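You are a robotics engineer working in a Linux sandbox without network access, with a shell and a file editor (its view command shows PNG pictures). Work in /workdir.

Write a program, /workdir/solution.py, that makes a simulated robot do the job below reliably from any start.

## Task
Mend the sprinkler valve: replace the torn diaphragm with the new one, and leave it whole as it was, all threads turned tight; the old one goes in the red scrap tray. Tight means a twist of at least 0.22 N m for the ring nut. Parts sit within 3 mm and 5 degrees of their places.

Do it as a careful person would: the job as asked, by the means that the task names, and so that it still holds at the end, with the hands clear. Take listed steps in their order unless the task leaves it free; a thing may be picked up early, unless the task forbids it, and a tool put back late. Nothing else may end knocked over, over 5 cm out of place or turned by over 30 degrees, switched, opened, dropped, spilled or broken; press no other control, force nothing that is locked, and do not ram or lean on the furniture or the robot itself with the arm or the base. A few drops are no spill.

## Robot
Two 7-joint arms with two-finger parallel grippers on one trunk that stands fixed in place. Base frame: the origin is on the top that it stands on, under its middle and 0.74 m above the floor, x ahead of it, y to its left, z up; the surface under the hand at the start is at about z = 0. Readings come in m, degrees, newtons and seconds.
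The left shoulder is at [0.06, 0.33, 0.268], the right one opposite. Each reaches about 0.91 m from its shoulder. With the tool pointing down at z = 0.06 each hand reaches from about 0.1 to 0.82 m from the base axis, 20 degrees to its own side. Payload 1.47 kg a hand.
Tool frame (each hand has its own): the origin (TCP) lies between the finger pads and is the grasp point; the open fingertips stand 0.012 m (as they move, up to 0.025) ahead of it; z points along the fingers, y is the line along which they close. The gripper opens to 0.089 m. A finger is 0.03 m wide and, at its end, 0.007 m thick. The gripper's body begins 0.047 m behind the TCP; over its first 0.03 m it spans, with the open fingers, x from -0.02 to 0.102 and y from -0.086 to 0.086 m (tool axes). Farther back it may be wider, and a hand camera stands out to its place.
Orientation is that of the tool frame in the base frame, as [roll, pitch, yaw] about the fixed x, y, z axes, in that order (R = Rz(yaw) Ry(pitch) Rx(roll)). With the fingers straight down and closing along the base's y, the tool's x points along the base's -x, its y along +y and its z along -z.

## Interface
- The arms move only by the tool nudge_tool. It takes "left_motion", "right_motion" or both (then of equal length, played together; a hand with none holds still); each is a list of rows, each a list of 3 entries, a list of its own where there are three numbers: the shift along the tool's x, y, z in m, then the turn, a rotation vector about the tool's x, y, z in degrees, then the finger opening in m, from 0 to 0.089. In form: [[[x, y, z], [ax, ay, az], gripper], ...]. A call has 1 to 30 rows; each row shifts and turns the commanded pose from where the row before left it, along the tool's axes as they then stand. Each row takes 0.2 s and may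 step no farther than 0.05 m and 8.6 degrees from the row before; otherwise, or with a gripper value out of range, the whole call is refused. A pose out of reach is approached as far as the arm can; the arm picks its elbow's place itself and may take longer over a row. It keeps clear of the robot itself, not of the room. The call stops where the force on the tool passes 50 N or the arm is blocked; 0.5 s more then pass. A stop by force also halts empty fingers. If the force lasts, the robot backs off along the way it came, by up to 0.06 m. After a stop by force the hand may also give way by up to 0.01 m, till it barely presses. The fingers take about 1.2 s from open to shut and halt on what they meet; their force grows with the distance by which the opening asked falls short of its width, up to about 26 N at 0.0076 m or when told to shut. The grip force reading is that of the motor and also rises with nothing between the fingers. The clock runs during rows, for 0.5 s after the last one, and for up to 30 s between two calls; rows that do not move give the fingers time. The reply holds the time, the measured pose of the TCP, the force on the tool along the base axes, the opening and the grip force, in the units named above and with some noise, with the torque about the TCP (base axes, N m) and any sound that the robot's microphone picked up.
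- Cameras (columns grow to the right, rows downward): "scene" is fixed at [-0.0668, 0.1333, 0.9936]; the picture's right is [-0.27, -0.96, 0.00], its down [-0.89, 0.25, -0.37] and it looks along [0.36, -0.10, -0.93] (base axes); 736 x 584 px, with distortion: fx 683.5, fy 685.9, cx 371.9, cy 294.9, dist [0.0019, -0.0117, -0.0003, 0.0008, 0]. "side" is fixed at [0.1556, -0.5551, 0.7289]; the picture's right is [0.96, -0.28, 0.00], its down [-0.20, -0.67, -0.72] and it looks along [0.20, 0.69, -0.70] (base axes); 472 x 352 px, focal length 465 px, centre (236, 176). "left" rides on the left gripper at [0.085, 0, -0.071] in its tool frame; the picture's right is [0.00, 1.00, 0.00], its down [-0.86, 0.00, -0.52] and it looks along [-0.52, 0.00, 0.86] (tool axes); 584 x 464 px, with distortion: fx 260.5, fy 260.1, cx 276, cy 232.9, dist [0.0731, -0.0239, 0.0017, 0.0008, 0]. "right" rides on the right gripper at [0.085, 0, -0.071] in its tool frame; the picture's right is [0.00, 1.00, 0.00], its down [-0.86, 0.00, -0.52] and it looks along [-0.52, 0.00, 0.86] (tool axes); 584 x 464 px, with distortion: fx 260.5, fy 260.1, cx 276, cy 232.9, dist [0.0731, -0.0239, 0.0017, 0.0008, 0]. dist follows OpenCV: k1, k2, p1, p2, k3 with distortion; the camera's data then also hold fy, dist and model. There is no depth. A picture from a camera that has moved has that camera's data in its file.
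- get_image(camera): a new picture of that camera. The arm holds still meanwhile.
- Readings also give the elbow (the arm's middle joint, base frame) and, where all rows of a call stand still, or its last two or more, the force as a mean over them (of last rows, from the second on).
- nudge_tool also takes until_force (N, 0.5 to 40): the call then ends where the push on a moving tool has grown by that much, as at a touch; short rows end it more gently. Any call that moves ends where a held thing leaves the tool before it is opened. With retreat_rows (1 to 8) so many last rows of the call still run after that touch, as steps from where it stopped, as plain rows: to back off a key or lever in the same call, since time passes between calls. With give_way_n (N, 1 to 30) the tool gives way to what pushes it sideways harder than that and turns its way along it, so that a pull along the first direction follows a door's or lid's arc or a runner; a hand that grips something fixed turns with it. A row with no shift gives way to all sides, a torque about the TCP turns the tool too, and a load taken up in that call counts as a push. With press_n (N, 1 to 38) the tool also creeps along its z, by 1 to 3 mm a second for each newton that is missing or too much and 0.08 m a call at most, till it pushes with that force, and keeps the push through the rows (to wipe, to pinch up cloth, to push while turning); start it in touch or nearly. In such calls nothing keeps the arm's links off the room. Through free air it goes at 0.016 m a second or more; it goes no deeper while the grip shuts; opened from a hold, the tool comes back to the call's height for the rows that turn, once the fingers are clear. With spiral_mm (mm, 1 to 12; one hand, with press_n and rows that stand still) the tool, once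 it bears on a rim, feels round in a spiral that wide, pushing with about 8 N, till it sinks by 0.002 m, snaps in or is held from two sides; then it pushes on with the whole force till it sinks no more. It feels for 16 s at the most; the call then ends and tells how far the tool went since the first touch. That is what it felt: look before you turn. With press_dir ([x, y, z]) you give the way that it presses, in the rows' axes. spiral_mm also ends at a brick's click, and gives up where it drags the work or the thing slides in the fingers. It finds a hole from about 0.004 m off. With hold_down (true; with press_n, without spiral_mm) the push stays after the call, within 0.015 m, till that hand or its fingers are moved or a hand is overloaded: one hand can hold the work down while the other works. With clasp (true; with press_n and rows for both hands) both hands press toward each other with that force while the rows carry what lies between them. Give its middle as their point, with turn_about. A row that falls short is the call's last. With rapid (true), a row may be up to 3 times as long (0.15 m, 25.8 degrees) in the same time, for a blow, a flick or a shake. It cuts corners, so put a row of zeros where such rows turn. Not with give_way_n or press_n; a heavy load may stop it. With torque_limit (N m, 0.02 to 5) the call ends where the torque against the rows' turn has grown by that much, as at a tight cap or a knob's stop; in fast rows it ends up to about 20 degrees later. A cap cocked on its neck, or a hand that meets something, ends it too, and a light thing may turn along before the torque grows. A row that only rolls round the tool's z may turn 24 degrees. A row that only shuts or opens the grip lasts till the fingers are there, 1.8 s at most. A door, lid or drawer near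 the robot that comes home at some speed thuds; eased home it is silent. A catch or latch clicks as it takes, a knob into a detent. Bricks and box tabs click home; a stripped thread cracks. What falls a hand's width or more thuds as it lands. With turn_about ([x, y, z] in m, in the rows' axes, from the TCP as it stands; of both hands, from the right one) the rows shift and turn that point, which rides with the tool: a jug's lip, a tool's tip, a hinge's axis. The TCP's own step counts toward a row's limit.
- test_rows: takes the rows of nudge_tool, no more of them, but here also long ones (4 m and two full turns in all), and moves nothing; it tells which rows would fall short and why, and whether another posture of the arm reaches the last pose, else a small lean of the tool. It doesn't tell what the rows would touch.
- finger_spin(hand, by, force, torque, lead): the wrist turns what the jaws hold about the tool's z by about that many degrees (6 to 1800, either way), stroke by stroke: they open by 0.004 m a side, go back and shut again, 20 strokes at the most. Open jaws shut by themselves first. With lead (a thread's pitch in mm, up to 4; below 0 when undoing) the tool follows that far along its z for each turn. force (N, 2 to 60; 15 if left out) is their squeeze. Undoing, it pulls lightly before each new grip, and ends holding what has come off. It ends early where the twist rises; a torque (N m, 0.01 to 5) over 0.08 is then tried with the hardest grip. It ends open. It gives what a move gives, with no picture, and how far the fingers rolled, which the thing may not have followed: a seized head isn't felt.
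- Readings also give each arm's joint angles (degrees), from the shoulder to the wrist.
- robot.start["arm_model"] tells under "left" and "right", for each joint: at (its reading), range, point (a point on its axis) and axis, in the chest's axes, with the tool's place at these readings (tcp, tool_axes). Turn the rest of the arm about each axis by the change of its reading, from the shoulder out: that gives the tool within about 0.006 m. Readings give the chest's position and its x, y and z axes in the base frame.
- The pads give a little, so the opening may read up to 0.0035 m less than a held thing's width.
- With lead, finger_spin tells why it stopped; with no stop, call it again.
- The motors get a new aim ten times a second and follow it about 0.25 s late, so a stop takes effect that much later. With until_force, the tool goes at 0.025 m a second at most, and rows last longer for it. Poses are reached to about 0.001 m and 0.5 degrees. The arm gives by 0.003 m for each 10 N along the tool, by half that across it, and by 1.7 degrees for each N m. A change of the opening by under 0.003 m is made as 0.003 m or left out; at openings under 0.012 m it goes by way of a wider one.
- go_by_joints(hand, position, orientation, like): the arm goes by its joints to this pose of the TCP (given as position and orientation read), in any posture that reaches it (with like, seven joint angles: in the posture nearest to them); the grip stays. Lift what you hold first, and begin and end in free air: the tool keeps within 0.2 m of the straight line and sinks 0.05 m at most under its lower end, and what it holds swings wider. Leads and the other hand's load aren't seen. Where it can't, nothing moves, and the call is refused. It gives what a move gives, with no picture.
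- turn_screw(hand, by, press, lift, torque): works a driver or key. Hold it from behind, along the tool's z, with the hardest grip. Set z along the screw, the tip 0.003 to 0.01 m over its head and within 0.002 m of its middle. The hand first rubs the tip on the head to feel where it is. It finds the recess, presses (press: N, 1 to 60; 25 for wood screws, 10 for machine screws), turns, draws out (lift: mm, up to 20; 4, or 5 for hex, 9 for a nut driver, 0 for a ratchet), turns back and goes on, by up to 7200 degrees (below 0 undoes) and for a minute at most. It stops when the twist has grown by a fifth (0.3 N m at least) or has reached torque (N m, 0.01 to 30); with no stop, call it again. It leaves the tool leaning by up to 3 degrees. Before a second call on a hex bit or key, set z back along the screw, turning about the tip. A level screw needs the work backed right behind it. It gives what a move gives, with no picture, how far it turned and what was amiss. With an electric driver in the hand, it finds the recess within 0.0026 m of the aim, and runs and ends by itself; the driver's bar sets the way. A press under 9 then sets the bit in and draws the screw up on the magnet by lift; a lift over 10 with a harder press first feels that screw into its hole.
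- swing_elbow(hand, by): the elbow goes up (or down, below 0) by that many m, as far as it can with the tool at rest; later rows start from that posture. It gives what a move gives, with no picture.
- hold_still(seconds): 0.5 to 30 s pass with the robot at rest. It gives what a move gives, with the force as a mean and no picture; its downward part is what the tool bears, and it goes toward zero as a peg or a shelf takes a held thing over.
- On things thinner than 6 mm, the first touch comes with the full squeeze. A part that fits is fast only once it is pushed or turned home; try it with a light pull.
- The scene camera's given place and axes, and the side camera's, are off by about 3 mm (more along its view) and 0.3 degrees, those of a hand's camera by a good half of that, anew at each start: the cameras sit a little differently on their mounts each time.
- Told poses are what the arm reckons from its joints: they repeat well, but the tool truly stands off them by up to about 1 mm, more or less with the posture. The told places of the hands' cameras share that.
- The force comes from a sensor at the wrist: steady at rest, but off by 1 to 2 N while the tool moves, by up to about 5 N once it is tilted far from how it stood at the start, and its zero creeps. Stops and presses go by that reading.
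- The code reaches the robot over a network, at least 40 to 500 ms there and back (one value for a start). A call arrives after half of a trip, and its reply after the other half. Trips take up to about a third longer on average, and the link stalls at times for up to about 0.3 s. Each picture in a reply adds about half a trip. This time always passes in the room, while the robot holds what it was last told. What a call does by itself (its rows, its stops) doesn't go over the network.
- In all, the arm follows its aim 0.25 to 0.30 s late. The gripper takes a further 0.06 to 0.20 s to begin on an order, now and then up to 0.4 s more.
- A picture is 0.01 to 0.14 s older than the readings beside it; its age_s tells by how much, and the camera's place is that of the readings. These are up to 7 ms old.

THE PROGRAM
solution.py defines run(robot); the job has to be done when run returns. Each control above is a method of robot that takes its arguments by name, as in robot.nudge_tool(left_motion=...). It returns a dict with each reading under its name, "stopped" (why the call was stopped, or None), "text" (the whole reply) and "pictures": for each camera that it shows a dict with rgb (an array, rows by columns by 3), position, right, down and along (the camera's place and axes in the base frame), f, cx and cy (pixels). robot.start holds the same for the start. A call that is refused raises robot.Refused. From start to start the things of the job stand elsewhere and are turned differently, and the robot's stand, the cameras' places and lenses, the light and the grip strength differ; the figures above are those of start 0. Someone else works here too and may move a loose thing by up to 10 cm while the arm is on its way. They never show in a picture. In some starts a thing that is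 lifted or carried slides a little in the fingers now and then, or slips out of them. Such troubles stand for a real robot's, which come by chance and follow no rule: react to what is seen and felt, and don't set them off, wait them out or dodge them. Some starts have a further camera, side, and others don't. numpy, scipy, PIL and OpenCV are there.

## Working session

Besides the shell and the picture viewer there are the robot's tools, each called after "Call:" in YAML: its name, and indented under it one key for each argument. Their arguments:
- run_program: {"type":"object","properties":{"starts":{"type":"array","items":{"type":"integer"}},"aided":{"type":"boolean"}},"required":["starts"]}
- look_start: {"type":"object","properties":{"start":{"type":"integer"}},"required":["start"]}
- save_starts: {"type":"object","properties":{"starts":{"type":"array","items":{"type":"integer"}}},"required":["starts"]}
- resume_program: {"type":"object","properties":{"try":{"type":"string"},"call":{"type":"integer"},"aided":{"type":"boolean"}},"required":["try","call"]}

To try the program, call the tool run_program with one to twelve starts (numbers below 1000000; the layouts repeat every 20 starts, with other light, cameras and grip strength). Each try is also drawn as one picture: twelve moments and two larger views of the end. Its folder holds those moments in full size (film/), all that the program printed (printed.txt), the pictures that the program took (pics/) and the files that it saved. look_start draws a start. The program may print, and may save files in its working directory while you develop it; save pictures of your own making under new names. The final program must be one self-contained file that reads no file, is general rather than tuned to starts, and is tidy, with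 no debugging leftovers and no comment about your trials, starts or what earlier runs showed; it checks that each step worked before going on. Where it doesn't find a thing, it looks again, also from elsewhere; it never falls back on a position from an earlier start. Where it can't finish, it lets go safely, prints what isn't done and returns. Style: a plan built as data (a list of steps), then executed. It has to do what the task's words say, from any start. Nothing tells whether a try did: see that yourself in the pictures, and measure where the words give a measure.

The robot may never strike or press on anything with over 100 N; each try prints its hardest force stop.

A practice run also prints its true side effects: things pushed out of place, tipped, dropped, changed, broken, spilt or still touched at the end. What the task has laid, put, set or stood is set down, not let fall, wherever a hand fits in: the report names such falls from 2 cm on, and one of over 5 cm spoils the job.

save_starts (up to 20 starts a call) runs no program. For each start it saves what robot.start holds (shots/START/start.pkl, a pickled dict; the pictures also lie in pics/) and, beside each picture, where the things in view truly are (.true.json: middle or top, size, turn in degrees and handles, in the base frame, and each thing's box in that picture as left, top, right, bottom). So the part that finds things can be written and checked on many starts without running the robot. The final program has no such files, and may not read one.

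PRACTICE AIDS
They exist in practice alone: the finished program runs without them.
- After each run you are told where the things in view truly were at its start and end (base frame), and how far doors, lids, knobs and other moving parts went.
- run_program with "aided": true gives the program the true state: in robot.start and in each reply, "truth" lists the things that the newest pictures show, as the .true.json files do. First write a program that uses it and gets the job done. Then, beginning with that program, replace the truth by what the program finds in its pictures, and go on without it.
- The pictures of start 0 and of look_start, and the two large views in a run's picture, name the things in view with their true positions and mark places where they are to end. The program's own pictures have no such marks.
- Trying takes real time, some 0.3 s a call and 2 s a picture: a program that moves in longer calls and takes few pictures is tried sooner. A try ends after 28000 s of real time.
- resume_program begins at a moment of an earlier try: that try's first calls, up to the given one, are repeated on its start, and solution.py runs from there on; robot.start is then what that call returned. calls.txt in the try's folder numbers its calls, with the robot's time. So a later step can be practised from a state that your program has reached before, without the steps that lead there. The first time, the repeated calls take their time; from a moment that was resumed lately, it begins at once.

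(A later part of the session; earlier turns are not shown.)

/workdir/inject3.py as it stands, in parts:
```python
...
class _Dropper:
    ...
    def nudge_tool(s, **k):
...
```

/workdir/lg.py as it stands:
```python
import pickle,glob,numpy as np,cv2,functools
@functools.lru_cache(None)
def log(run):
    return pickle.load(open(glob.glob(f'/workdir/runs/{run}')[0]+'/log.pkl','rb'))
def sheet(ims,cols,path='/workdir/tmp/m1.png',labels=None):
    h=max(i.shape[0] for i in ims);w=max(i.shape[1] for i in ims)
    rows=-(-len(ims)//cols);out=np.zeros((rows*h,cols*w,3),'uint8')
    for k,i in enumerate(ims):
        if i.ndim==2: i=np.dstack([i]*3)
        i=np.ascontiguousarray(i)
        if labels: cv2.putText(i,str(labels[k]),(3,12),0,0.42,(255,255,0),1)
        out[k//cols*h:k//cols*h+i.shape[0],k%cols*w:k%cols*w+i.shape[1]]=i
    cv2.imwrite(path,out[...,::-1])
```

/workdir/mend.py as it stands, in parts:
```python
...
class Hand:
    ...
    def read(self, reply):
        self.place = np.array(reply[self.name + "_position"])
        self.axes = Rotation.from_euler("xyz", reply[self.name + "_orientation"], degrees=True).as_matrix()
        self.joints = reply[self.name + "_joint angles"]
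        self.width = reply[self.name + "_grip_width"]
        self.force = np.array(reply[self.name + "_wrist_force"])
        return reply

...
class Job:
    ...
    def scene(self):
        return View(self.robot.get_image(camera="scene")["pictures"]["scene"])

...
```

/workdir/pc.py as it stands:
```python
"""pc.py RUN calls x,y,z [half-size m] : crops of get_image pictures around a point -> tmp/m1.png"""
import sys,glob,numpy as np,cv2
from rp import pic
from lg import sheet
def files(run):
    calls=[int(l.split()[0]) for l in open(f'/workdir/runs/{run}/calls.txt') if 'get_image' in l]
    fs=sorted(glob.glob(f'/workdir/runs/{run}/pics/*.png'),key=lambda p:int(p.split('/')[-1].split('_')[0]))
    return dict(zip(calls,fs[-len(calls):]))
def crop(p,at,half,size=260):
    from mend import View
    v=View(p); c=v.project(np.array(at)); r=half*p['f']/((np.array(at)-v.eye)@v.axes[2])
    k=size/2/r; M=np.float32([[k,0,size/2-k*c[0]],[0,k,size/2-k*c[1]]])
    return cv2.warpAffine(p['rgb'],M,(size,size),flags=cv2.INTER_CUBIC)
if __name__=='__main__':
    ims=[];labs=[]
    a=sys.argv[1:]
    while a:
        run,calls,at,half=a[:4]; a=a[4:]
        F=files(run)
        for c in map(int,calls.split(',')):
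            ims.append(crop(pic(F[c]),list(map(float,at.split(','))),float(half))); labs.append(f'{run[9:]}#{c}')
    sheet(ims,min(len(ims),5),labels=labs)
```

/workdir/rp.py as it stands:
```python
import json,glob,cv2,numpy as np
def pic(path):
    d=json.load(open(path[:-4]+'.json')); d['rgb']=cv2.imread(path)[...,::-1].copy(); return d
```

Call:
resume_program:
  try: "055_start254"
  call: 191
  aided: true

```text
start 254: the program ran to its end; ended at 615 s after 159 calls; force stops 0; side effects: none; picture: runs/061_start254/film.png
truly, at the start (base frame, m): new diaphragm middle [0.289, -0.11, 0.014], turned -34.0 degrees; valve bonnet middle [0.33, 0.12, 0.107], turned -90.0 degrees; ring nut middle [0.33, 0.12, 0.082], turned -90.0 degrees; red scrap tray top [0.39, -0.15, 0.004], turned -90.0 degrees; leaflet middle [0.542, 0.233, 0.133], turned -91.0 degrees; red scrap tray middle [0.39, -0.15, 0.013], turned -90.0 degrees
truly, at the end (base frame, m): new diaphragm middle [0.33, 0.12, 0.084], turned -34.0 degrees; valve bonnet middle [0.33, 0.12, 0.107], turned -90.0 degrees; ring nut middle [0.33, 0.12, 0.082], turned 60.0 degrees; torn diaphragm middle [0.39, -0.15, 0.018], turned -90.0 degrees; red scrap tray top [0.39, -0.15, 0.004], turned -90.0 degrees; leaflet middle [0.542, 0.233, 0.133], turned -91.0 degrees; red scrap tray middle [0.39, -0.15, 0.013], turned -90.0 degrees
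before [{'name': 'ring nut', 'centre': [0.33, 0.12, 0.082], 'size': [0.059, 0.059, 0.019], 'yaw': 60.0, 'tilt': 0, 'foot_top_z': [0.072, 0.091]}]
open: twist -0.02 sd 0.00 yaw -36.9
shut: twist -0.04 sd 0.16 yaw -37.0
twist 0.10 sd 0.14 yaw -37.9 [{'yaw': 60.0}]
twist -0.02 sd 0.16 yaw -38.8 [{'yaw': 60.0}]
twist 0.31 sd 0.13 yaw -39.8 [{'yaw': 60.0}]
twist 0.31 sd 0.14 yaw -40.6 [{'yaw': 60.0}]
twist 0.11 sd 0.21 yaw -41.9 [{'yaw': 60.0}]
twist -0.01 sd 0.21 yaw -42.9 [{'yaw': 60.0}]
twist -0.07 sd 0.16 yaw -44.2 [{'yaw': 60.0}]
twist 0.09 sd 0.20 yaw -45.3 [{'yaw': 60.0}]
twist -0.14 sd 0.19 yaw -45.9 [{'yaw': 60.0}]
twist -0.04 sd 0.17 yaw -46.9 [{'yaw': 60.0}]
twist -0.07 sd 0.22 yaw -48.0 [{'yaw': 60.0}]
twist 0.05 sd 0.20 yaw -49.0 [{'yaw': 60.0}]
twist 0.09 sd 0.24 yaw -49.8 [{'yaw': 60.0}]
twist 0.03 sd 0.23 yaw -50.7 [{'yaw': 60.0}]
```

Call:
resume_program:
  try: "055_start255"
  call: 186
  aided: true

```text
start 255: the program ran to its end; ended at 567 s after 159 calls; force stops 0; side effects: none; picture: runs/062_start255/film.png
truly, at the start (base frame, m): new diaphragm middle [0.147, 0.031, 0.014], turned 69.0 degrees; valve bonnet middle [0.23, 0.07, 0.107], turned -90.0 degrees; ring nut middle [0.23, 0.07, 0.082], turned -90.0 degrees; red scrap tray top [0.186, -0.182, 0.004], turned -153.0 degrees; leaflet middle [0.472, -0.028, 0.133], turned -100.0 degrees; red scrap tray middle [0.186, -0.182, 0.013], turned -153.0 degrees
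truly, at the end (base frame, m): new diaphragm middle [0.231, 0.07, 0.084], turned 70.0 degrees; valve bonnet middle [0.23, 0.071, 0.107], turned -91.0 degrees; ring nut middle [0.23, 0.07, 0.082], turned 76.0 degrees; torn diaphragm middle [0.184, -0.183, 0.018], turned -89.0 degrees; red scrap tray top [0.186, -0.182, 0.004], turned -153.0 degrees; leaflet middle [0.472, -0.028, 0.133], turned -100.0 degrees; red scrap tray middle [0.186, -0.182, 0.013], turned -153.0 degrees
before [{'name': 'ring nut', 'centre': [0.23, 0.07, 0.082], 'size': [0.059, 0.059, 0.019], 'yaw': 76.0, 'tilt': 0, 'foot_top_z': [0.072, 0.091]}]
open: twist 0.00 sd 0.00 yaw -59.3
shut: twist 0.13 sd 0.21 yaw -59.1
twist 0.21 sd 0.19 yaw -60.0 [{'yaw': 76.0}]
twist 0.23 sd 0.18 yaw -60.9 [{'yaw': 76.0}]
twist 0.14 sd 0.22 yaw -61.9 [{'yaw': 76.0}]
twist 0.29 sd 0.17 yaw -62.8 [{'yaw': 76.0}]
twist 0.22 sd 0.17 yaw -64.3 [{'yaw': 76.0}]
twist 0.13 sd 0.31 yaw -65.3 [{'yaw': 76.0}]
twist -0.05 sd 0.28 yaw -66.2 [{'yaw': 76.0}]
twist -0.03 sd 0.19 yaw -67.3 [{'yaw': 76.0}]
twist 0.08 sd 0.28 yaw -68.3 [{'yaw': 76.0}]
twist 0.04 sd 0.26 yaw -69.4 [{'yaw': 76.0}]
twist 0.06 sd 0.23 yaw -70.4 [{'yaw': 76.0}]
twist 0.15 sd 0.20 yaw -71.2 [{'yaw': 76.0}]
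twist 0.07 sd 0.24 yaw -72.2 [{'yaw': 76.0}]
twist 0.08 sd 0.17 yaw -72.9 [{'yaw': 76.0}]
```

```bash
cd /workdir && cat > probe2.py <<'E'
import numpy as np
def run(robot):
    s = robot.start
    h = min(("left", "right"), key=lambda n: s[n + "_position"][2])
    def nut():
        r = robot.get_image(camera=h)
        return [t["yaw"] for t in r.get("truth", []) if "nut" in t["name"]]
    def go(dz, roll, w):
        return robot.nudge_tool(**{h + "_motion": [[[0, 0, dz], [0, 0, roll], w]]})
    def twist(tag):
        rs = [robot.hold_still(seconds=0.5) for _ in range(5)]
        t = np.array([r[h + "_torque"][2] for r in rs]); r = rs[-1]
        print(tag, "twist %.2f sd %.2f yaw %.1f z %.4f w %.4f gf %.1f" % (t.mean(), t.std(), r[h + "_orientation"][2], r[h + "_position"][2], r[h + "_grip_width"], r[h + "_gripper_force"]), r[h + "_wrist_force"], nut())
    for w in (0.057, 0.053, 0.0):
        go(0, 0, 0.075); go(0, 0, w); twist("open %.3f" % w)
    for i in range(10):
        go(0, 0, 0.075); go(0, 4, 0.075); go(0, 0, 0.0); twist("roll %d" % (4 * i + 4))
    go(0, 0, 0.075); go(0, -20, 0.075); go(0, -20, 0.075)
    for dz in (-0.003, -0.003, 0.009):
        go(0, 0, 0.075); go(dz, 0, 0.075); go(0, 0, 0.0); twist("dz %.3f" % dz)
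    go(0, 0, 0.08)
E
cp probe2.py solution.py; ls runs | sed -n 5,14p; cat runs/008*/printed.txt | head -70
```

```text
006_start0
007_start0
008_start0
009_start0
010_start0
011_start0
012_start1
012_start2
012_start3
012_start4
   TRUTH  [('ring nut', [0.33, 0.12, 0.089], -84.0, 0, 0.059, [0.08, 0.099])]
grip 180 [0.3302 0.1201 0.1056] [ 0.3 -0.3  0.3] [0.04, 0.04, -0.03] 0.0587  []
turned 0 [0.3304 0.12   0.104 ] [-0.6  0.4  3.1] [0.04, 0.04, 0.05] 0.0583  []
   TRUTH  [('ring nut', [0.33, 0.12, 0.088], 96.0, 0, 0.059, [0.078, 0.097])]
grip 180 [0.3302 0.1202 0.1032] [0.3 0.  0.5] [-0.01, 0.06, 0.0] 0.0583  []
turned 0 [0.3303 0.1202 0.1016] [-0.8  0.1  3.2] [0.03, 0.06, 0.04] 0.0583  []
   TRUTH  [('ring nut', [0.33, 0.12, 0.086], -84.0, 0, 0.059, [0.077, 0.096])]
grip 180 [0.3299 0.1201 0.1009] [ 0.2 -0.3  0.9] [0.02, 0.03, -0.03] 0.0587  []
turned 0 [0.3306 0.1202 0.0994] [ 3.9 -1.1  1.3] [0.18, 0.15, 0.03] 0.0583  []
   TRUTH  [('ring nut', [0.33, 0.12, 0.085], 96.0, 0, 0.059, [0.075, 0.094])]
grip 180 [0.3301 0.1201 0.0988] [0.  0.2 0.3] [-0.05, 0.02, -0.02] 0.0583  []
turned 0 [0.3306 0.1202 0.097 ] [1.9 1.5 3.2] [-0.36, 0.08, 0.01] 0.0583  []
   TRUTH  [('ring nut', [0.33, 0.12, 0.083], -84.0, 0, 0.059, [0.074, 0.093])]
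turned 100 [0.3303 0.1198 0.0958] [-0.3  0.4  2.8] [-0.05, 0.05, 0.03] 0.0587  []
   TRUTH  [('ring nut', [0.33, 0.12, 0.082], 155.0, 0, 0.059, [0.073, 0.092])]
step 95 [0.3303 0.1198 0.0958] [-1.   1.1  3.2] [-0.12, 0.06, 0.0] 0.0587  []
step 90 [0.3303 0.1198 0.0957] [-0.6  0.6  3.5] [-0.04, 0.01, 0.02] 0.0587  []
step 85 [0.3302 0.1198 0.0957] [-0.5  0.2  3.4] [0.0, 0.05, 0.0] 0.0587  []
step 80 [0.3302 0.1197 0.0956] [-0.7  0.4  3.5] [-0.04, 0.02, 0.04] 0.0587  []
step 75 [0.3302 0.1197 0.0956] [-0.5  0.7  3.5] [-0.06, 0.04, -0.01] 0.0587  []
step 70 [0.3302 0.1197 0.0955] [-0.5  0.8  3.7] [-0.02, 0.02, 0.0] 0.0587  []
step 65 [0.3301 0.1197 0.0955] [-0.5  0.6  3.4] [-0.05, 0.02, 0.04] 0.0587  []
step 60 [0.3301 0.1197 0.0954] [-0.4  0.6  3.5] [-0.04, 0.05, 0.04] 0.0587  []
step 55 [0.3301 0.1197 0.0954] [-0.3  1.   3.6] [-0.11, 0.07, 0.02] 0.0587  []
step 50 [0.3301 0.1198 0.0954] [ 2.3 -1.1 -0.3] [0.1, 0.27, 0.0] 0.0587  []
step 45 [0.33   0.1198 0.0953] [ 1.6 -1.4 -0.1] [0.33, 0.28, 0.01] 0.0587  []
step 40 [0.33   0.1198 0.0953] [ 1.1 -0.9  1.1] [0.43, 0.26, 0.0] 0.0587  []
step 35 [0.3303 0.1198 0.0955] [ 2.3 -2.6  0. ] [0.32, 0.22, -0.04] 0.0587  []
step 30 [0.3303 0.1198 0.0955] [0.2 3.1 3.2] [0.07, 0.26, 0.04] 0.0587  []
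step 25 [0.3302 0.1198 0.0954] [ 0.2 -2.6  0.1] [-0.22, -0.2, -0.06] 0.0587  []
step 20 [0.3302 0.1199 0.0953] [-0.9  4.   3.9] [-0.01, 0.13, 0.04] 0.0587  []
step 15 [0.3302 0.1199 0.0952] [2.2 0.1 0.1] [0.49, 0.23, 0.03] 0.0587  []
step 10 [0.3302 0.1199 0.0951] [ 2.7 -4.   0. ] [0.49, -0.04, -0.06] 0.0587  []
step 5 [0.3302 0.12   0.095 ] [ 0.  -2.3 -0.1] [-0.24, -0.14, -0.04] 0.0587  []
step 0 [0.33   0.1201 0.0946] [ 1.9 -2.3  0. ] [0.73, 0.02, -0.04] 0.0587  []
step -5 [0.33   0.1201 0.0946] [-0.7  3.2  3.9] [-0.03, 0.21, 0.03] 0.0587  []
step -10 [0.33   0.1202 0.0945] [0.3 0.4 0.2] [0.0, -0.06, 0.24] 0.0587  []
   TRUTH  [('ring nut', [0.33, 0.12, 0.082], 46.0, 0, 0.059, [0.072, 0.091])]
```

Call:
resume_program:
  try: "055_start248"
  call: 191
  aided: true

```text
start 248: the program ran to its end; ended at 555 s after 145 calls; force stops 0; side effects: none; picture: runs/063_start248/film.png
truly, at the start (base frame, m): new diaphragm middle [0.231, -0.328, 0.014], turned -93.0 degrees; valve bonnet middle [0.23, 0.07, 0.107], turned -90.0 degrees; ring nut middle [0.23, 0.07, 0.082], turned -90.0 degrees; red scrap tray top [0.258, -0.146, 0.004], turned -6.0 degrees; leaflet middle [0.485, 0.102, 0.133], turned -99.0 degrees; red scrap tray middle [0.258, -0.146, 0.013], turned -6.0 degrees
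truly, at the end (base frame, m): new diaphragm middle [0.23, 0.071, 0.084], turned -94.0 degrees; valve bonnet middle [0.23, 0.07, 0.107], turned -91.0 degrees; ring nut middle [0.23, 0.07, 0.082], turned 80.0 degrees; torn diaphragm middle [0.26, -0.146, 0.018], turned -89.0 degrees; red scrap tray top [0.258, -0.146, 0.004], turned -6.0 degrees; red scrap tray middle [0.258, -0.146, 0.013], turned -6.0 degrees; leaflet middle [0.485, 0.102, 0.133], turned -99.0 degrees
open 0.057 twist -0.01 sd 0.12 yaw -66.6 z 0.0978 w 0.0587 gf 16.6 [-0.5, -0.5, 0.1] [80.0]
open 0.053 twist -0.09 sd 0.12 yaw -66.6 z 0.0976 w 0.0587 gf 24.1 [0.6, 0.2, 0.0] [80.0]
open 0.000 twist 0.10 sd 0.13 yaw -66.6 z 0.0971 w 0.0587 gf 27.7 [-0.8, -1.0, 0.2] [80.0]
roll 4 twist -0.06 sd 0.10 yaw -70.7 z 0.0970 w 0.0587 gf 27.5 [-0.3, -0.7, 0.2] [80.0]
roll 8 twist -0.03 sd 0.17 yaw -74.9 z 0.0972 w 0.0587 gf 27.5 [-0.8, -1.0, 0.0] [81.0]
roll 12 twist -0.03 sd 0.13 yaw -78.8 z 0.0970 w 0.0587 gf 27.3 [0.2, -0.8, -0.2] [80.0]
roll 16 twist 0.04 sd 0.17 yaw -82.9 z 0.0978 w 0.0587 gf 27.4 [0.0, -0.8, -0.1] [80.0]
roll 20 twist -0.04 sd 0.18 yaw -86.5 z 0.0976 w 0.0587 gf 27.2 [-0.5, -0.1, 0.6] [80.0]
roll 24 twist -0.04 sd 0.17 yaw -90.6 z 0.0975 w 0.0587 gf 27.1 [0.7, 0.3, 1.0] [80.0]
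roll 28 twist 0.04 sd 0.17 yaw -94.8 z 0.0975 w 0.0587 gf 27.6 [0.4, -1.0, -0.1] [80.0]
roll 32 twist 0.04 sd 0.14 yaw -98.7 z 0.0974 w 0.0587 gf 27.1 [0.4, -0.9, -0.1] [80.0]
roll 36 twist -0.10 sd 0.10 yaw -102.8 z 0.0974 w 0.0587 gf 26.6 [0.4, 0.1, 1.5] [80.0]
roll 40 twist -0.03 sd 0.17 yaw -106.8 z 0.0973 w 0.0587 gf 27.3 [-0.4, 0.2, 1.3] [80.0]
dz -0.003 twist 0.02 sd 0.10 yaw -66.7 z 0.1009 w 0.0587 gf 27.7 [0.2, 0.0, 0.0] [80.0]
dz -0.003 twist -0.03 sd 0.10 yaw -66.7 z 0.1039 w 0.0587 gf 26.8 [-0.1, -0.7, -0.2] [80.0]
dz 0.009 twist -0.10 sd 0.13 yaw -66.7 z 0.0945 w 0.0587 gf 27.0 [1.2, 0.3, -0.1] [80.0]
```

```bash
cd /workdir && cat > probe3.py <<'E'
import numpy as np
def run(robot):
    s = robot.start
    h = min(("left", "right"), key=lambda n: s[n + "_position"][2])
    def nut():
        r = robot.get_image(camera=h)
        t = [t for t in r.get("truth", []) if "nut" in t["name"]][0]
        return t["yaw"], t["centre"][2], *t["foot_top_z"]
    def go(roll, w):
        n = max(1, int(abs(roll) / 8 + 0.99))
        return robot.nudge_tool(**{h + "_motion": [[[0, 0, 0.003 * roll / 360 / n], [0, 0, roll / n], w]] * n})
    r = go(0, 0.066)
    first = nut()
    print("hand z", r[h + "_position"][2], "nut", first)
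    out = []
    for i in range(45):
        go(0, 0.0)
        go(-2.0, 0.0)
        t = np.array([robot.hold_still(seconds=0.5)[h + "_torque"][2] for _ in range(5 if i < 5 or i % 4 == 0 else 1)])
        go(0, 0.066)
        n = nut()
        out.append("%d%s" % ((n[0] - first[0] + 180) % 360 - 180, "(%.2f~%.2f)" % (t.mean(), t.std()) if len(t) > 1 else ""))
        if n[1:] != first[1:]:
            out.append(str(n[1:]))
            if n[2] > first[2] and n[3] > first[3]:
                break
    print(" ".join(out))
    go(0, 0.08)
E
cp probe3.py solution.py; sed -n 15,32p runs/055_start248/calls.txt
```

```text
15 25.0 s get_image
16 25.2 s test_rows
17 31.9 s nudge_tool
18 33.4 s nudge_tool
19 33.5 s get_image
20 35.4 s nudge_tool
21 40.5 s nudge_tool
22 42.5 s nudge_tool
23 43.8 s nudge_tool
24 45.6 s nudge_tool
25 46.5 s nudge_tool
26 48.6 s nudge_tool
27 49.8 s nudge_tool
28 50.9 s nudge_tool
29 52.9 s nudge_tool
30 59.4 s nudge_tool
31 60.8 s nudge_tool
32 61.6 s nudge_tool
```

Call:
resume_program:
  try: "055_start248"
  call: 191
  aided: true

```text
start 248: the program ran to its end; ended at 601 s after 192 calls; force stops 0; side effects: none; picture: runs/064_start248/film.png
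truly, at the start (base frame, m): new diaphragm middle [0.231, -0.328, 0.014], turned -93.0 degrees; valve bonnet middle [0.23, 0.07, 0.107], turned -90.0 degrees; ring nut middle [0.23, 0.07, 0.082], turned -90.0 degrees; red scrap tray top [0.258, -0.146, 0.004], turned -6.0 degrees; leaflet middle [0.485, 0.102, 0.133], turned -99.0 degrees; red scrap tray middle [0.258, -0.146, 0.013], turned -6.0 degrees
truly, at the end (base frame, m): valve bonnet middle [0.23, 0.07, 0.107], turned -91.0 degrees; ring nut middle [0.23, 0.07, 0.082], turned 138.0 degrees; torn diaphragm middle [0.26, -0.146, 0.018], turned -89.0 degrees; red scrap tray top [0.258, -0.146, 0.004], turned -6.0 degrees; red scrap tray middle [0.258, -0.146, 0.013], turned -6.0 degrees; leaflet middle [0.485, 0.102, 0.133], turned -99.0 degrees
hand z 0.0979 nut (80.0, 0.082, 0.072, 0.091)
2(-0.01~0.05) 4(-0.02~0.01) 6(-0.01~0.01) 8(-0.02~0.01) 10(-0.02~0.01) 12 14 16 18(-0.04~0.01) 20 22 24 26(-0.02~0.03) 28 30 32 34(-0.03~0.02) 36 38 40 42(-0.00~0.04) 44 46 48 50(-0.03~0.03) 52 54 56 58(-0.02~0.03) (0.082, 0.073, 0.092)
```

Call:
resume_program:
  try: "055_start258"
  call: 187
  aided: true

```text
start 258: the program ran to its end; ended at 438 s after 48 calls; force stops 0; side effects: none; picture: runs/065_start258/film.png
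truly, at the start (base frame, m): new diaphragm middle [0.316, 0.018, 0.014], turned 141.0 degrees; valve bonnet middle [0.23, 0.07, 0.107], turned -90.0 degrees; ring nut middle [0.23, 0.07, 0.082], turned -90.0 degrees; red scrap tray top [0.29, -0.2, 0.004], turned -90.0 degrees; leaflet middle [0.494, 0.038, 0.133], turned -80.0 degrees; red scrap tray middle [0.29, -0.2, 0.013], turned -90.0 degrees
truly, at the end (base frame, m): new diaphragm middle [0.23, 0.07, 0.084], turned 140.0 degrees; valve bonnet middle [0.23, 0.07, 0.107], turned -91.0 degrees; ring nut middle [0.23, 0.07, 0.082], turned 138.0 degrees; torn diaphragm middle [0.291, -0.199, 0.018], turned -89.0 degrees; red scrap tray top [0.29, -0.2, 0.004], turned -90.0 degrees; leaflet middle [0.494, 0.038, 0.133], turned -80.0 degrees; red scrap tray middle [0.29, -0.2, 0.013], turned -90.0 degrees
hand z 0.0992 nut (132.0, 0.082, 0.072, 0.091)
1(-0.31~0.04) 3(-0.25~0.07) 4(-0.40~0.01) 5(-0.37~0.01) 6(-0.33~0.02) (0.082, 0.073, 0.092)
```

```bash
cd /workdir; cat runs/008*/printed.txt | sed -n 70,130p; echo ------; cat runs/009*/printed.txt | cut -c1-260 | head -60
```

```text
------
grip 170 [179.8, -0.2, -10.3] [-0.4 -0.6  0.4] [0.64, -0.2, 0.12] 0.0587  [] [([0.33, 0.12, 0.082], 46.0)]
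step 167 [179.7, -0.2, -12.7] [-0.5 -0.7  0.2] [-0.16, 0.05, 0.15] 0.0587  [] [([0.33, 0.12, 0.082], 44.0)]
step 164 [179.7, -0.1, -15.0] [ 0.6 -0.6  0.3] [-0.37, 0.19, 0.53] 0.0587  [] [([0.33, 0.12, 0.082], 43.0)]
step 161 [179.7, 0.0, -18.5] [0.  0.1 0.2] [0.12, -0.06, 0.68] 0.0587  [] [([0.33, 0.12, 0.082], 43.0)]
step 158 [179.7, 0.0, -21.9] [-0.2 -0.7  0.3] [0.2, -0.05, 0.44] 0.0587  [] [([0.33, 0.12, 0.082], 43.0)]
step 155 [179.8, 0.0, -24.9] [ 2.8 -0.8 -0.1] [-0.09, 0.1, 0.29] 0.0587  [] [([0.33, 0.12, 0.082], 43.0)]
step 152 [179.8, 0.0, -27.6] [-0.9  0.7  1.4] [0.07, 0.06, 0.49] 0.0587  [] [([0.33, 0.12, 0.082], 43.0)]
step 149 [179.8, 0.0, -30.3] [-0.4 -1.   0.9] [-0.23, 0.17, 0.5] 0.0587  [] [([0.33, 0.12, 0.082], 42.0)]
step 146 [179.8, 0.0, -33.5] [ 0.4 -0.7  0.5] [0.03, -0.02, 0.55] 0.0587  [] [([0.33, 0.12, 0.082], 42.0)]
step 143 [179.8, 0.1, -37.1] [-0.5 -0.6  0.1] [0.44, -0.29, 0.43] 0.0587  [] [([0.33, 0.12, 0.082], 42.0)]
step 140 [179.8, 0.0, -39.6] [ 0.2 -1.3  0.2] [0.28, -0.2, 0.76] 0.0587  [] [([0.33, 0.12, 0.082], 42.0)]
step 137 [179.8, -0.1, -42.3] [ 2.6 -1.   0.3] [-0.12, 0.07, 0.64] 0.0587  [] [([0.33, 0.12, 0.082], 42.0)]
step 134 [179.8, -0.1, -45.5] [-0.9  2.5  0.9] [0.0, -0.03, 0.6] 0.0587  [] [([0.33, 0.12, 0.082], 42.0)]
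step 131 [179.8, 0.0, -49.1] [-1.3  0.7 -0.3] [-0.1, 0.16, -0.02] 0.0587  [] [([0.33, 0.12, 0.082], 42.0)]
step 128 [179.8, 0.0, -51.6] [ 0.2 -0.2 -0.3] [0.15, -0.08, 0.33] 0.0587  [] [([0.33, 0.12, 0.082], 42.0)]
step 125 [-180.0, -0.4, -54.8] [ 1.6 -1.3  0.3] [-0.08, 0.14, 0.43] 0.0587  [] [([0.33, 0.12, 0.082], 42.0)]
step 122 [179.9, -0.4, -57.4] [-0.7 -1.2  0.1] [0.27, -0.46, 0.63] 0.0587  [] [([0.33, 0.12, 0.082], 42.0)]
open 122 [179.9, -0.4, -58.6] [ 0.2 -0.1  0.1] [-0.01, 0.03, -0.01] 0.0719  [] [([0.33, 0.12, 0.082], 42.0)]
spin 122 [180.0, -0.4, -57.9] [ 0.4  0.2 -0.4] [-0.06, 0.06, -0.01] 0.0728 the twist at the wrist rose to the torque asked for ['fingers rolled: 0.0', 'strokes: 2', 'stopped: the twist at the wrist rose to the torque asked for'] [([0.33, 0.12, 0.082], 42.0)]
```

Call:
resume_program:
  try: "055_start248"
  call: 27
  aided: true

```text
start 248: the program ran to its end; ended at 106 s after 53 calls; force stops 0; side effects: none; picture: runs/066_start248/film.png
truly, at the start (base frame, m): new diaphragm middle [0.231, -0.328, 0.014], turned -93.0 degrees; valve bonnet middle [0.23, 0.07, 0.107], turned -90.0 degrees; ring nut middle [0.23, 0.07, 0.082], turned -90.0 degrees; red scrap tray top [0.258, -0.146, 0.004], turned -6.0 degrees; leaflet middle [0.485, 0.102, 0.133], turned -99.0 degrees; red scrap tray middle [0.258, -0.146, 0.013], turned -6.0 degrees
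truly, at the end (base frame, m): new diaphragm middle [0.231, -0.328, 0.014], turned -93.0 degrees; valve bonnet middle [0.23, 0.07, 0.107], turned -90.0 degrees; ring nut middle [0.23, 0.07, 0.082], turned -82.0 degrees; red scrap tray top [0.258, -0.146, 0.004], turned -6.0 degrees; red scrap tray middle [0.258, -0.146, 0.013], turned -6.0 degrees; leaflet middle [0.485, 0.102, 0.133], turned -99.0 degrees
hand z 0.0979 nut (-90.0, 0.082, 0.072, 0.091)
1(-0.39~0.01) 3(-0.39~0.02) 4(-0.40~0.01) 5(-0.39~0.01) 7(-0.38~0.01) 8 (0.082, 0.073, 0.092)
```

```bash
cd /workdir
cat > plib.py <<'E'
import numpy as np
class P:
    def __init__(s, robot):
        s.robot = robot; st = robot.start
        s.h = min(("left", "right"), key=lambda n: st[n + "_position"][2])
        s.w = min(st[s.h + "_grip_width"], 0.089); s.a = 0.0; s.r = st
    def note(s, r):
        s.r = r
        ex = [l for l in r["text"].split("\n") if l.strip() and not l.startswith(("clock", "left", "right", "chest", "truth", "stopped: None"))]
        if ex and "truth" not in ex[0]: print("   !", str(ex)[:200])
        return r
    def rows(s, rows, **k): return s.note(s.robot.nudge_tool(**{s.h + "_motion": rows}, **k))
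    def grip(s, w):
        s.w = w; return s.rows([[[0, 0, 0], [0, 0, 0], w]])
    def turn(s, roll, lead=0.003, step=8.0, **k):
        """roll > 0 tightens"""
        n = max(1, int(np.ceil(abs(roll) / step)))
        for i in range(0, n, 30):
            s.rows([[[0, 0, lead * roll / 360 / n], [0, 0, roll / n], s.w]] * min(30, n - i), **k)
        s.a += roll * (s.w == 0)
    def back(s, roll):
        s.grip(0.075); s.turn(roll, 0.0, 22.0); s.grip(0.0)
    def shift(s, dx=0.0, dy=0.0, dz=0.0, n=1, **k): return s.rows([[[dx / n, dy / n, dz / n], [0, 0, 0], s.w]] * n, **k)
    def truth(s, names=("nut",)):
        r = s.robot.get_image(camera=s.h)
        return " ".join("%s %s y%d t%s %s" % (t["name"][-6:], t["centre"], t["yaw"], t["tilt"], t["foot_top_z"]) for t in r.get("truth", []) if "centre" in t and any(n in t["name"] for n in names))
    def feel(s, n=4):
        rs = [s.robot.hold_still(seconds=0.5) for _ in range(n)]
        t = np.array([r[s.h + "_torque"] for r in rs]); f = np.mean([r[s.h + "_wrist_force"] for r in rs], axis=0)
        return "%d:%.2f~%.2f/%.2f F%.0f" % (s.a, t[:, 2].mean(), t[:, 2].std(), np.hypot(*t[:, :2].std(axis=0)), f[2])
    def sweep(s, steps, n=4):
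        out = []
        for d in steps:
            s.turn(d); out.append(s.feel(n))
        print("  ".join(out))
E
cat > body.py <<'E'
def run(robot):
    p = P(robot)
    print(p.truth(("nut", "bonnet", "dia")))
    p.grip(0.0)
    p.sweep([-4] * 5 + [-5] * 4 + [-10] * 5, 3)
    print(p.truth())
    p.sweep([20] * 3 + [5] * 3 + [2] * 12)
    print(p.truth())
    p.sweep([-4] * 6, 3)
    print(p.truth())
    p.grip(0.08)
E
cat plib.py body.py > solution.py; sed -n 165,195p runs/055_start248/calls.txt | tr '\n' ';'
```

```text
165 311.1 s test_rows;166 316.0 s nudge_tool;167 321.3 s nudge_tool;168 322.6 s nudge_tool;169 323.5 s nudge_tool;170 324.5 s nudge_tool;171 326.5 s nudge_tool;172 332.8 s nudge_tool;173 334.1 s nudge_tool;174 337.1 s nudge_tool;175 339.1 s nudge_tool;176 345.4 s nudge_tool;177 346.7 s nudge_tool;178 349.8 s nudge_tool;179 351.9 s nudge_tool;180 358.1 s nudge_tool;181 359.4 s nudge_tool;182 362.6 s nudge_tool;183 364.6 s nudge_tool;184 370.9 s nudge_tool;185 372.6 s nudge_tool;186 375.6 s nudge_tool;187 377.7 s nudge_tool;188 380.0 s nudge_tool;189 381.2 s nudge_tool;190 382.7 s nudge_tool;191 395.7 s finger_spin;192 397.0 s nudge_tool;193 398.7 s nudge_tool;194 398.8 s get_image;195 400.3 s nudge_tool;
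```

Call:
resume_program:
  try: "055_start248"
  call: 27
  aided: true

```text
start 248: the program ran to its end; ended at 235 s after 176 calls; force stops 0; side effects: none; picture: runs/067_start248/film.png
truly, at the start (base frame, m): new diaphragm middle [0.231, -0.328, 0.014], turned -93.0 degrees; valve bonnet middle [0.23, 0.07, 0.107], turned -90.0 degrees; ring nut middle [0.23, 0.07, 0.082], turned -90.0 degrees; red scrap tray top [0.258, -0.146, 0.004], turned -6.0 degrees; leaflet middle [0.485, 0.102, 0.133], turned -99.0 degrees; red scrap tray middle [0.258, -0.146, 0.013], turned -6.0 degrees
truly, at the end (base frame, m): new diaphragm middle [0.231, -0.328, 0.014], turned -93.0 degrees; valve bonnet middle [0.23, 0.07, 0.107], turned -90.0 degrees; ring nut middle [0.23, 0.07, 0.082], turned -69.0 degrees; red scrap tray top [0.258, -0.146, 0.004], turned -6.0 degrees; red scrap tray middle [0.258, -0.146, 0.013], turned -6.0 degrees; leaflet middle [0.485, 0.102, 0.133], turned -99.0 degrees
phragm [0.231, -0.328, 0.014] y-93 t0 [0.0, 0.027] bonnet [0.23, 0.07, 0.107] y-90 t0 [0.075, 0.138] ng nut [0.23, 0.07, 0.082] y-90 t0 [0.072, 0.091]
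-4:-0.40~0.00/0.01 F0  -8:-0.37~0.01/0.01 F0  -12:-0.28~0.02/0.01 F0  -16:-0.23~0.01/0.01 F0  -20:-0.19~0.00/0.01 F1  -25:-0.12~0.00/0.02 F1  -30:-0.05~0.00/0.01 F1  -35:-0.05~0.00/0.01 F1  -40:-0.04~0.01/0.13 F2  -50:-0.04~0.02/0.08 F1  -60:-0.00~0.03/0.13 F0  -70:-0.05~0.00/0.01 F1  -80:-0.05~0.01/0.01 F1  -90:-0.06~0.00/0.02 F1
ng nut [0.23, 0.07, 0.083] y0 t0 [0.073, 0.092]
-70:-0.01~0.02/0.03 F3  -50:0.02~0.01/0.01 F2  -30:0.02~0.01/0.02 F3  -25:0.04~0.01/0.01 F3  -20:0.10~0.02/0.01 F3  -15:0.16~0.03/0.01 F3  -13:0.20~0.01/0.03 F4  -11:0.24~0.01/0.03 F4  -9:0.25~0.01/0.04 F4  -7:0.31~0.02/0.10 F4  -5:0.32~0.01/0.04 F4  -3:0.33~0.05/0.02 F4  -1:0.34~0.01/0.03 F4  1:0.35~0.02/0.03 F4  3:0.34~0.03/0.03 F4  5:0.56~0.04/0.03 F4  7:0.77~0.02/0.02 F4  9:0.75~0.04/0.06 F4
ng nut [0.23, 0.07, 0.082] y-90 t0 [0.072, 0.091]
5:-0.36~0.02/0.06 F-0  1:-0.30~0.03/0.06 F0  -3:-0.28~0.02/0.10 F1  -7:-0.24~0.03/0.05 F3  -11:-0.20~0.01/0.04 F5  -15:-0.05~0.03/0.07 F3
ng nut [0.23, 0.07, 0.082] y-69 t0 [0.073, 0.092]
```

```bash
cd /workdir
sed -n 46,62p runs/055_start248/calls.txt | tr '\n' ';'
cat >> plib.py <<'E'
    def to_seat(s, done=0.0, start=864):
        """Strokes of 224 deg up to `start`, then feel through the seat."""
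        room = 224 - done
        while s.a < start - 0.1:
            d = min(room, start - s.a)
            s.turn(d); room -= d
            if room < 1 or s.a > start - 0.1:
                s.back(-(224 - room)); room = 224
        print(s.truth())
        out = []
        for i in range(20):
            s.turn(6); out.append(s.feel(3))
            if float(out[-1].split(":")[1].split("~")[0]) > 0.45: break
        print("  ".join(out)); print(s.truth(("nut", "bonnet")))
E
cat > body.py <<'E'
def run(robot):
    p = P(robot); p.w = 0.0
    print(p.r[p.h + "_position"], p.r[p.h + "_orientation"], p.r[p.h + "_grip_width"], p.truth())
    r = p.shift(dz=0.024, n=12, until_force=4)
    print(r[p.h + "_position"], r[p.h + "_wrist_force"], p.truth())
    p.grip(0.075); print(p.truth()); p.grip(0.0)
    p.to_seat()
    p.grip(0.08)
E
cat plib.py body.py > solution.py
```

```text
46 95.1 s nudge_tool;47 97.2 s nudge_tool;48 103.4 s nudge_tool;49 104.9 s nudge_tool;50 105.7 s nudge_tool;51 107.0 s nudge_tool;52 110.1 s nudge_tool;53 112.1 s nudge_tool;54 118.4 s nudge_tool;55 120.0 s nudge_tool;56 121.9 s nudge_tool;57 122.1 s test_rows;58 127.2 s nudge_tool;59 127.3 s get_image;60 130.7 s nudge_tool;61 132.0 s nudge_tool;62 133.3 s nudge_tool;
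```

Call:
resume_program:
  try: "055_start248"
  call: 56
  aided: true

```text
start 248: the program ran to its end; ended at 208 s after 53 calls; force stops 0; side effects: none; picture: runs/068_start248/film.png
truly, at the start (base frame, m): new diaphragm middle [0.231, -0.328, 0.014], turned -93.0 degrees; valve bonnet middle [0.23, 0.07, 0.107], turned -90.0 degrees; ring nut middle [0.23, 0.07, 0.082], turned -90.0 degrees; red scrap tray top [0.258, -0.146, 0.004], turned -6.0 degrees; leaflet middle [0.485, 0.102, 0.133], turned -99.0 degrees; red scrap tray middle [0.258, -0.146, 0.013], turned -6.0 degrees
truly, at the end (base frame, m): new diaphragm middle [0.231, -0.328, 0.014], turned -93.0 degrees; valve bonnet middle [0.23, 0.07, 0.107], turned -90.0 degrees; ring nut middle [0.23, 0.07, 0.082], turned 130.0 degrees; red scrap tray top [0.258, -0.146, 0.004], turned -6.0 degrees; red scrap tray middle [0.258, -0.146, 0.013], turned -6.0 degrees; leaflet middle [0.485, 0.102, 0.133], turned -99.0 degrees
[0.2298, 0.0707, 0.125] [179.9, 0.1, 55.3] 0.0587 ng nut [0.23, 0.07, 0.108] y-50 t0 [0.098, 0.118]
   ! ["stopped in row 11 (left hand): the force on the tool changed by as much as was asked; the commanded pose now lies on the row's line, as far along as the tool got"]
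[0.2301, 0.0704, 0.1064] [-0.1, 0.1, 0.6] ng nut [0.23, 0.07, 0.089] y-50 t0 [0.08, 0.099]
ng nut [0.23, 0.07, 0.089] y-50 t0 [0.08, 0.099]
ng nut [0.23, 0.07, 0.082] y166 t0 [0.073, 0.092]
870:0.03~0.00/0.01 F3  876:0.11~0.00/0.00 F3  882:0.19~0.00/0.00 F3  888:0.27~0.01/0.01 F3  894:0.35~0.01/0.01 F3  900:0.36~0.01/0.01 F3  906:0.59~0.01/0.05 F2
bonnet [0.23, 0.07, 0.107] y-90 t0 [0.075, 0.138] ng nut [0.23, 0.07, 0.082] y130 t0 [0.072, 0.091]
```

```bash
cd /workdir; cat > body.py <<'E'
def run(robot):
    p = P(robot); p.w = 0.0
    print(p.r[p.h + "_position"], p.r[p.h + "_orientation"], p.r[p.h + "_grip_width"], p.r[p.h + "_wrist_force"], p.truth(("nut", "bonnet", "dia", "spring")))
    p.grip(0.075); print(p.truth()); p.grip(0.0)
    p.to_seat()
    p.grip(0.08)
E
cat plib.py body.py > solution.py
```

```text
(no output)
```

Call:
resume_program:
  try: "055_start248"
  call: 167
  aided: true

```text
start 248: the program ran to its end; ended at 440 s after 83 calls; force stops 0; side effects: none; picture: runs/069_start248/film.png
truly, at the start (base frame, m): new diaphragm middle [0.231, -0.328, 0.014], turned -93.0 degrees; valve bonnet middle [0.23, 0.07, 0.107], turned -90.0 degrees; ring nut middle [0.23, 0.07, 0.082], turned -90.0 degrees; red scrap tray top [0.258, -0.146, 0.004], turned -6.0 degrees; leaflet middle [0.485, 0.102, 0.133], turned -99.0 degrees; red scrap tray middle [0.258, -0.146, 0.013], turned -6.0 degrees
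truly, at the end (base frame, m): new diaphragm middle [0.23, 0.071, 0.084], turned -94.0 degrees; valve bonnet middle [0.23, 0.07, 0.107], turned -91.0 degrees; ring nut middle [0.23, 0.07, 0.082], turned 76.0 degrees; torn diaphragm middle [0.26, -0.146, 0.018], turned -89.0 degrees; red scrap tray top [0.258, -0.146, 0.004], turned -6.0 degrees; red scrap tray middle [0.258, -0.146, 0.013], turned -6.0 degrees; leaflet middle [0.485, 0.102, 0.133], turned -99.0 degrees
[0.2302, 0.0706, 0.1063] [-180.0, 0.0, 55.2] 0.0587 [0.1, -0.4, 0.1] phragm [0.23, 0.071, 0.084] y-94 t0 [0.07, 0.097] bonnet [0.23, 0.07, 0.107] y-91 t0 [0.075, 0.138] ng nut [0.23, 0.07, 0.089] y-50 t0 [0.08, 0.099] phragm [0.26, -0.146, 0.018] y-89 t0 [0.004, 0.031]
ng nut [0.23, 0.07, 0.089] y-50 t0 [0.08, 0.099]
ng nut [0.23, 0.07, 0.082] y164 t0 [0.073, 0.092]
870:0.01~0.01/0.05 F7  876:-0.01~0.04/0.51 F1  882:0.01~0.05/0.48 F2  888:0.00~0.04/0.41 F-0  894:0.01~0.05/0.16 F1  900:-0.01~0.04/0.13 F1  906:-0.00~0.04/0.23 F0  912:0.01~0.00/0.01 F-0  918:-0.01~0.03/0.16 F0  924:0.00~0.03/0.15 F0  930:0.03~0.02/0.04 F0  936:-0.01~0.02/0.04 F0  942:0.02~0.02/0.02 F-0  948:0.05~0.11/0.44 F-0  954:0.54~0.13/0.33 F0
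bonnet [0.23, 0.07, 0.107] y-91 t0 [0.075, 0.138] ng nut [0.23, 0.07, 0.082] y76 t0 [0.072, 0.091]
```

```bash
cd /workdir; sed -n 140,172p runs/055_start248/calls.txt | tr '\n' ';'; echo; sed -n 140,172p runs/055_start258/calls.txt | tr '\n' ';'; echo; python3 - <<'E'
import json,glob
for f in glob.glob('/workdir/runs/069_start248/pics/*.true.json')[:1]: print(open(f).read()[:3000])
print(glob.glob('/workdir/runs/069_start248/*'), glob.glob('/workdir/runs/069_start248/pics/*')[-6:])
print(open(glob.glob('/workdir/shots/8/pics/*scene.true.json')[0]).read()[:2500])
E
```

```text
140 271.4 s get_image;141 271.6 s test_rows;142 273.4 s nudge_tool;143 274.9 s nudge_tool;144 276.1 s nudge_tool;145 278.0 s nudge_tool;146 279.5 s nudge_tool;147 280.7 s nudge_tool;148 280.9 s test_rows;149 285.1 s nudge_tool;150 289.4 s nudge_tool;151 290.7 s nudge_tool;152 292.1 s nudge_tool;153 292.3 s test_rows;154 296.1 s nudge_tool;155 296.2 s get_image;156 300.2 s nudge_tool;157 300.3 s get_image;158 300.5 s test_rows;159 302.4 s nudge_tool;160 304.4 s nudge_tool;161 305.6 s nudge_tool;162 307.5 s nudge_tool;163 309.5 s nudge_tool;164 311.0 s nudge_tool;165 311.1 s test_rows;166 316.0 s nudge_tool;167 321.3 s nudge_tool;168 322.6 s nudge_tool;169 323.5 s nudge_tool;170 324.5 s nudge_tool;171 326.5 s nudge_tool;172 332.8 s nudge_tool;
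140 267.4 s get_image;141 267.6 s test_rows;142 269.8 s nudge_tool;143 271.3 s nudge_tool;144 272.5 s nudge_tool;145 274.5 s nudge_tool;146 276.0 s nudge_tool;147 277.2 s nudge_tool;148 277.4 s test_rows;149 282.5 s nudge_tool;150 286.9 s nudge_tool;151 288.1 s nudge_tool;152 289.4 s nudge_tool;153 289.6 s test_rows;154 294.2 s nudge_tool;155 294.4 s get_image;156 298.4 s nudge_tool;157 298.5 s get_image;158 298.8 s test_rows;159 300.9 s nudge_tool;160 302.9 s nudge_tool;161 304.1 s nudge_tool;162 306.0 s nudge_tool;163 308.0 s nudge_tool;164 309.2 s nudge_tool;165 309.4 s test_rows;166 314.7 s nudge_tool;167 320.0 s nudge_tool;168 321.3 s nudge_tool;169 322.1 s nudge_tool;170 323.2 s nudge_tool;171 325.2 s nudge_tool;172 331.5 s nudge_tool;
['/workdir/runs/069_start248/film', '/workdir/runs/069_start248/calls.txt', '/workdir/runs/069_start248/solution.py', '/workdir/runs/069_start248/printed.txt', '/workdir/runs/069_start248/pics', '/workdir/runs/069_start248/film.png'] ['/workdir/runs/069_start248/pics/291_left.png', '/workdir/runs/069_start248/pics/291_left.json', '/workdir/runs/069_start248/pics/227_left.png', '/workdir/runs/069_start248/pics/204_left.png', '/workdir/runs/069_start248/pics/227_left.json', '/workdir/runs/069_start248/pics/207_left.json']
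{"time_s": 0.0, "things": [{"name": "new diaphragm", "centre": [0.231, -0.328, 0.014], "size": [0.039, 0.039, 0.027], "yaw": -93.0, "tilt": 0, "foot_top_z": [0.0, 0.027], "box": [545, 400, 576, 429]}, {"name": "valve bonnet", "centre": [0.23, 0.07, 0.107], "size": [0.047, 0.047, 0.063], "yaw": -90.0, "tilt": 0, "foot_top_z": [0.075, 0.138], "box": [244, 304, 273, 342]}, {"name": "ring nut", "centre": [0.23, 0.07, 0.082], "size": [0.059, 0.059, 0.019], "yaw": -90.0, "tilt": 0, "foot_top_z": [0.072, 0.091], "box": [235, 307, 284, 356]}, {"name": "red scrap tray", "top": [0.258, -0.146, 0.004], "size": [0.114, 0.094], "yaw": -6.0}, {"name": "leaflet", "centre": [0.485, 0.102, 0.133], "size": [0.42, 0.193, 0.265], "yaw": -99.0, "tilt": 0, "foot_top_z": [0.0, 0.265], "box": [137, -4, 455, 295]}, {"name": "red scrap tray", "centre": [0.258, -0.146, 0.013], "size": [0.12, 0.1, 0.026], "yaw": -6.0, "tilt": 0, "foot_top_z": [0.0, 0.026], "box": [380, 313, 475, 417]}]}
```

```bash
cd /workdir && python3 - <<'E'
import cv2,glob
im=cv2.imread('runs/055_start248/pics/000_left.png'); print(im.shape)
from pc import files,crop
from rp import pic
from lg import sheet
import numpy as np
ims=[];labs=[]
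for run in ('055_start248','055_start258','054_start244','055_start251'):
    F=files(run); cs=[c for c in F if 'scene' not in F[c]]
    at=(0.28,0.07,0.095) if '251' in run else (0.23,0.07,0.095)
    for c in (cs[2],cs[-1]):
        ims.append(crop(pic(F[c]),at,0.045,420)); labs.append(f'{run} #{c}')
sheet(ims,4,labels=labs)
E
```

```text
(464, 584, 3)
```

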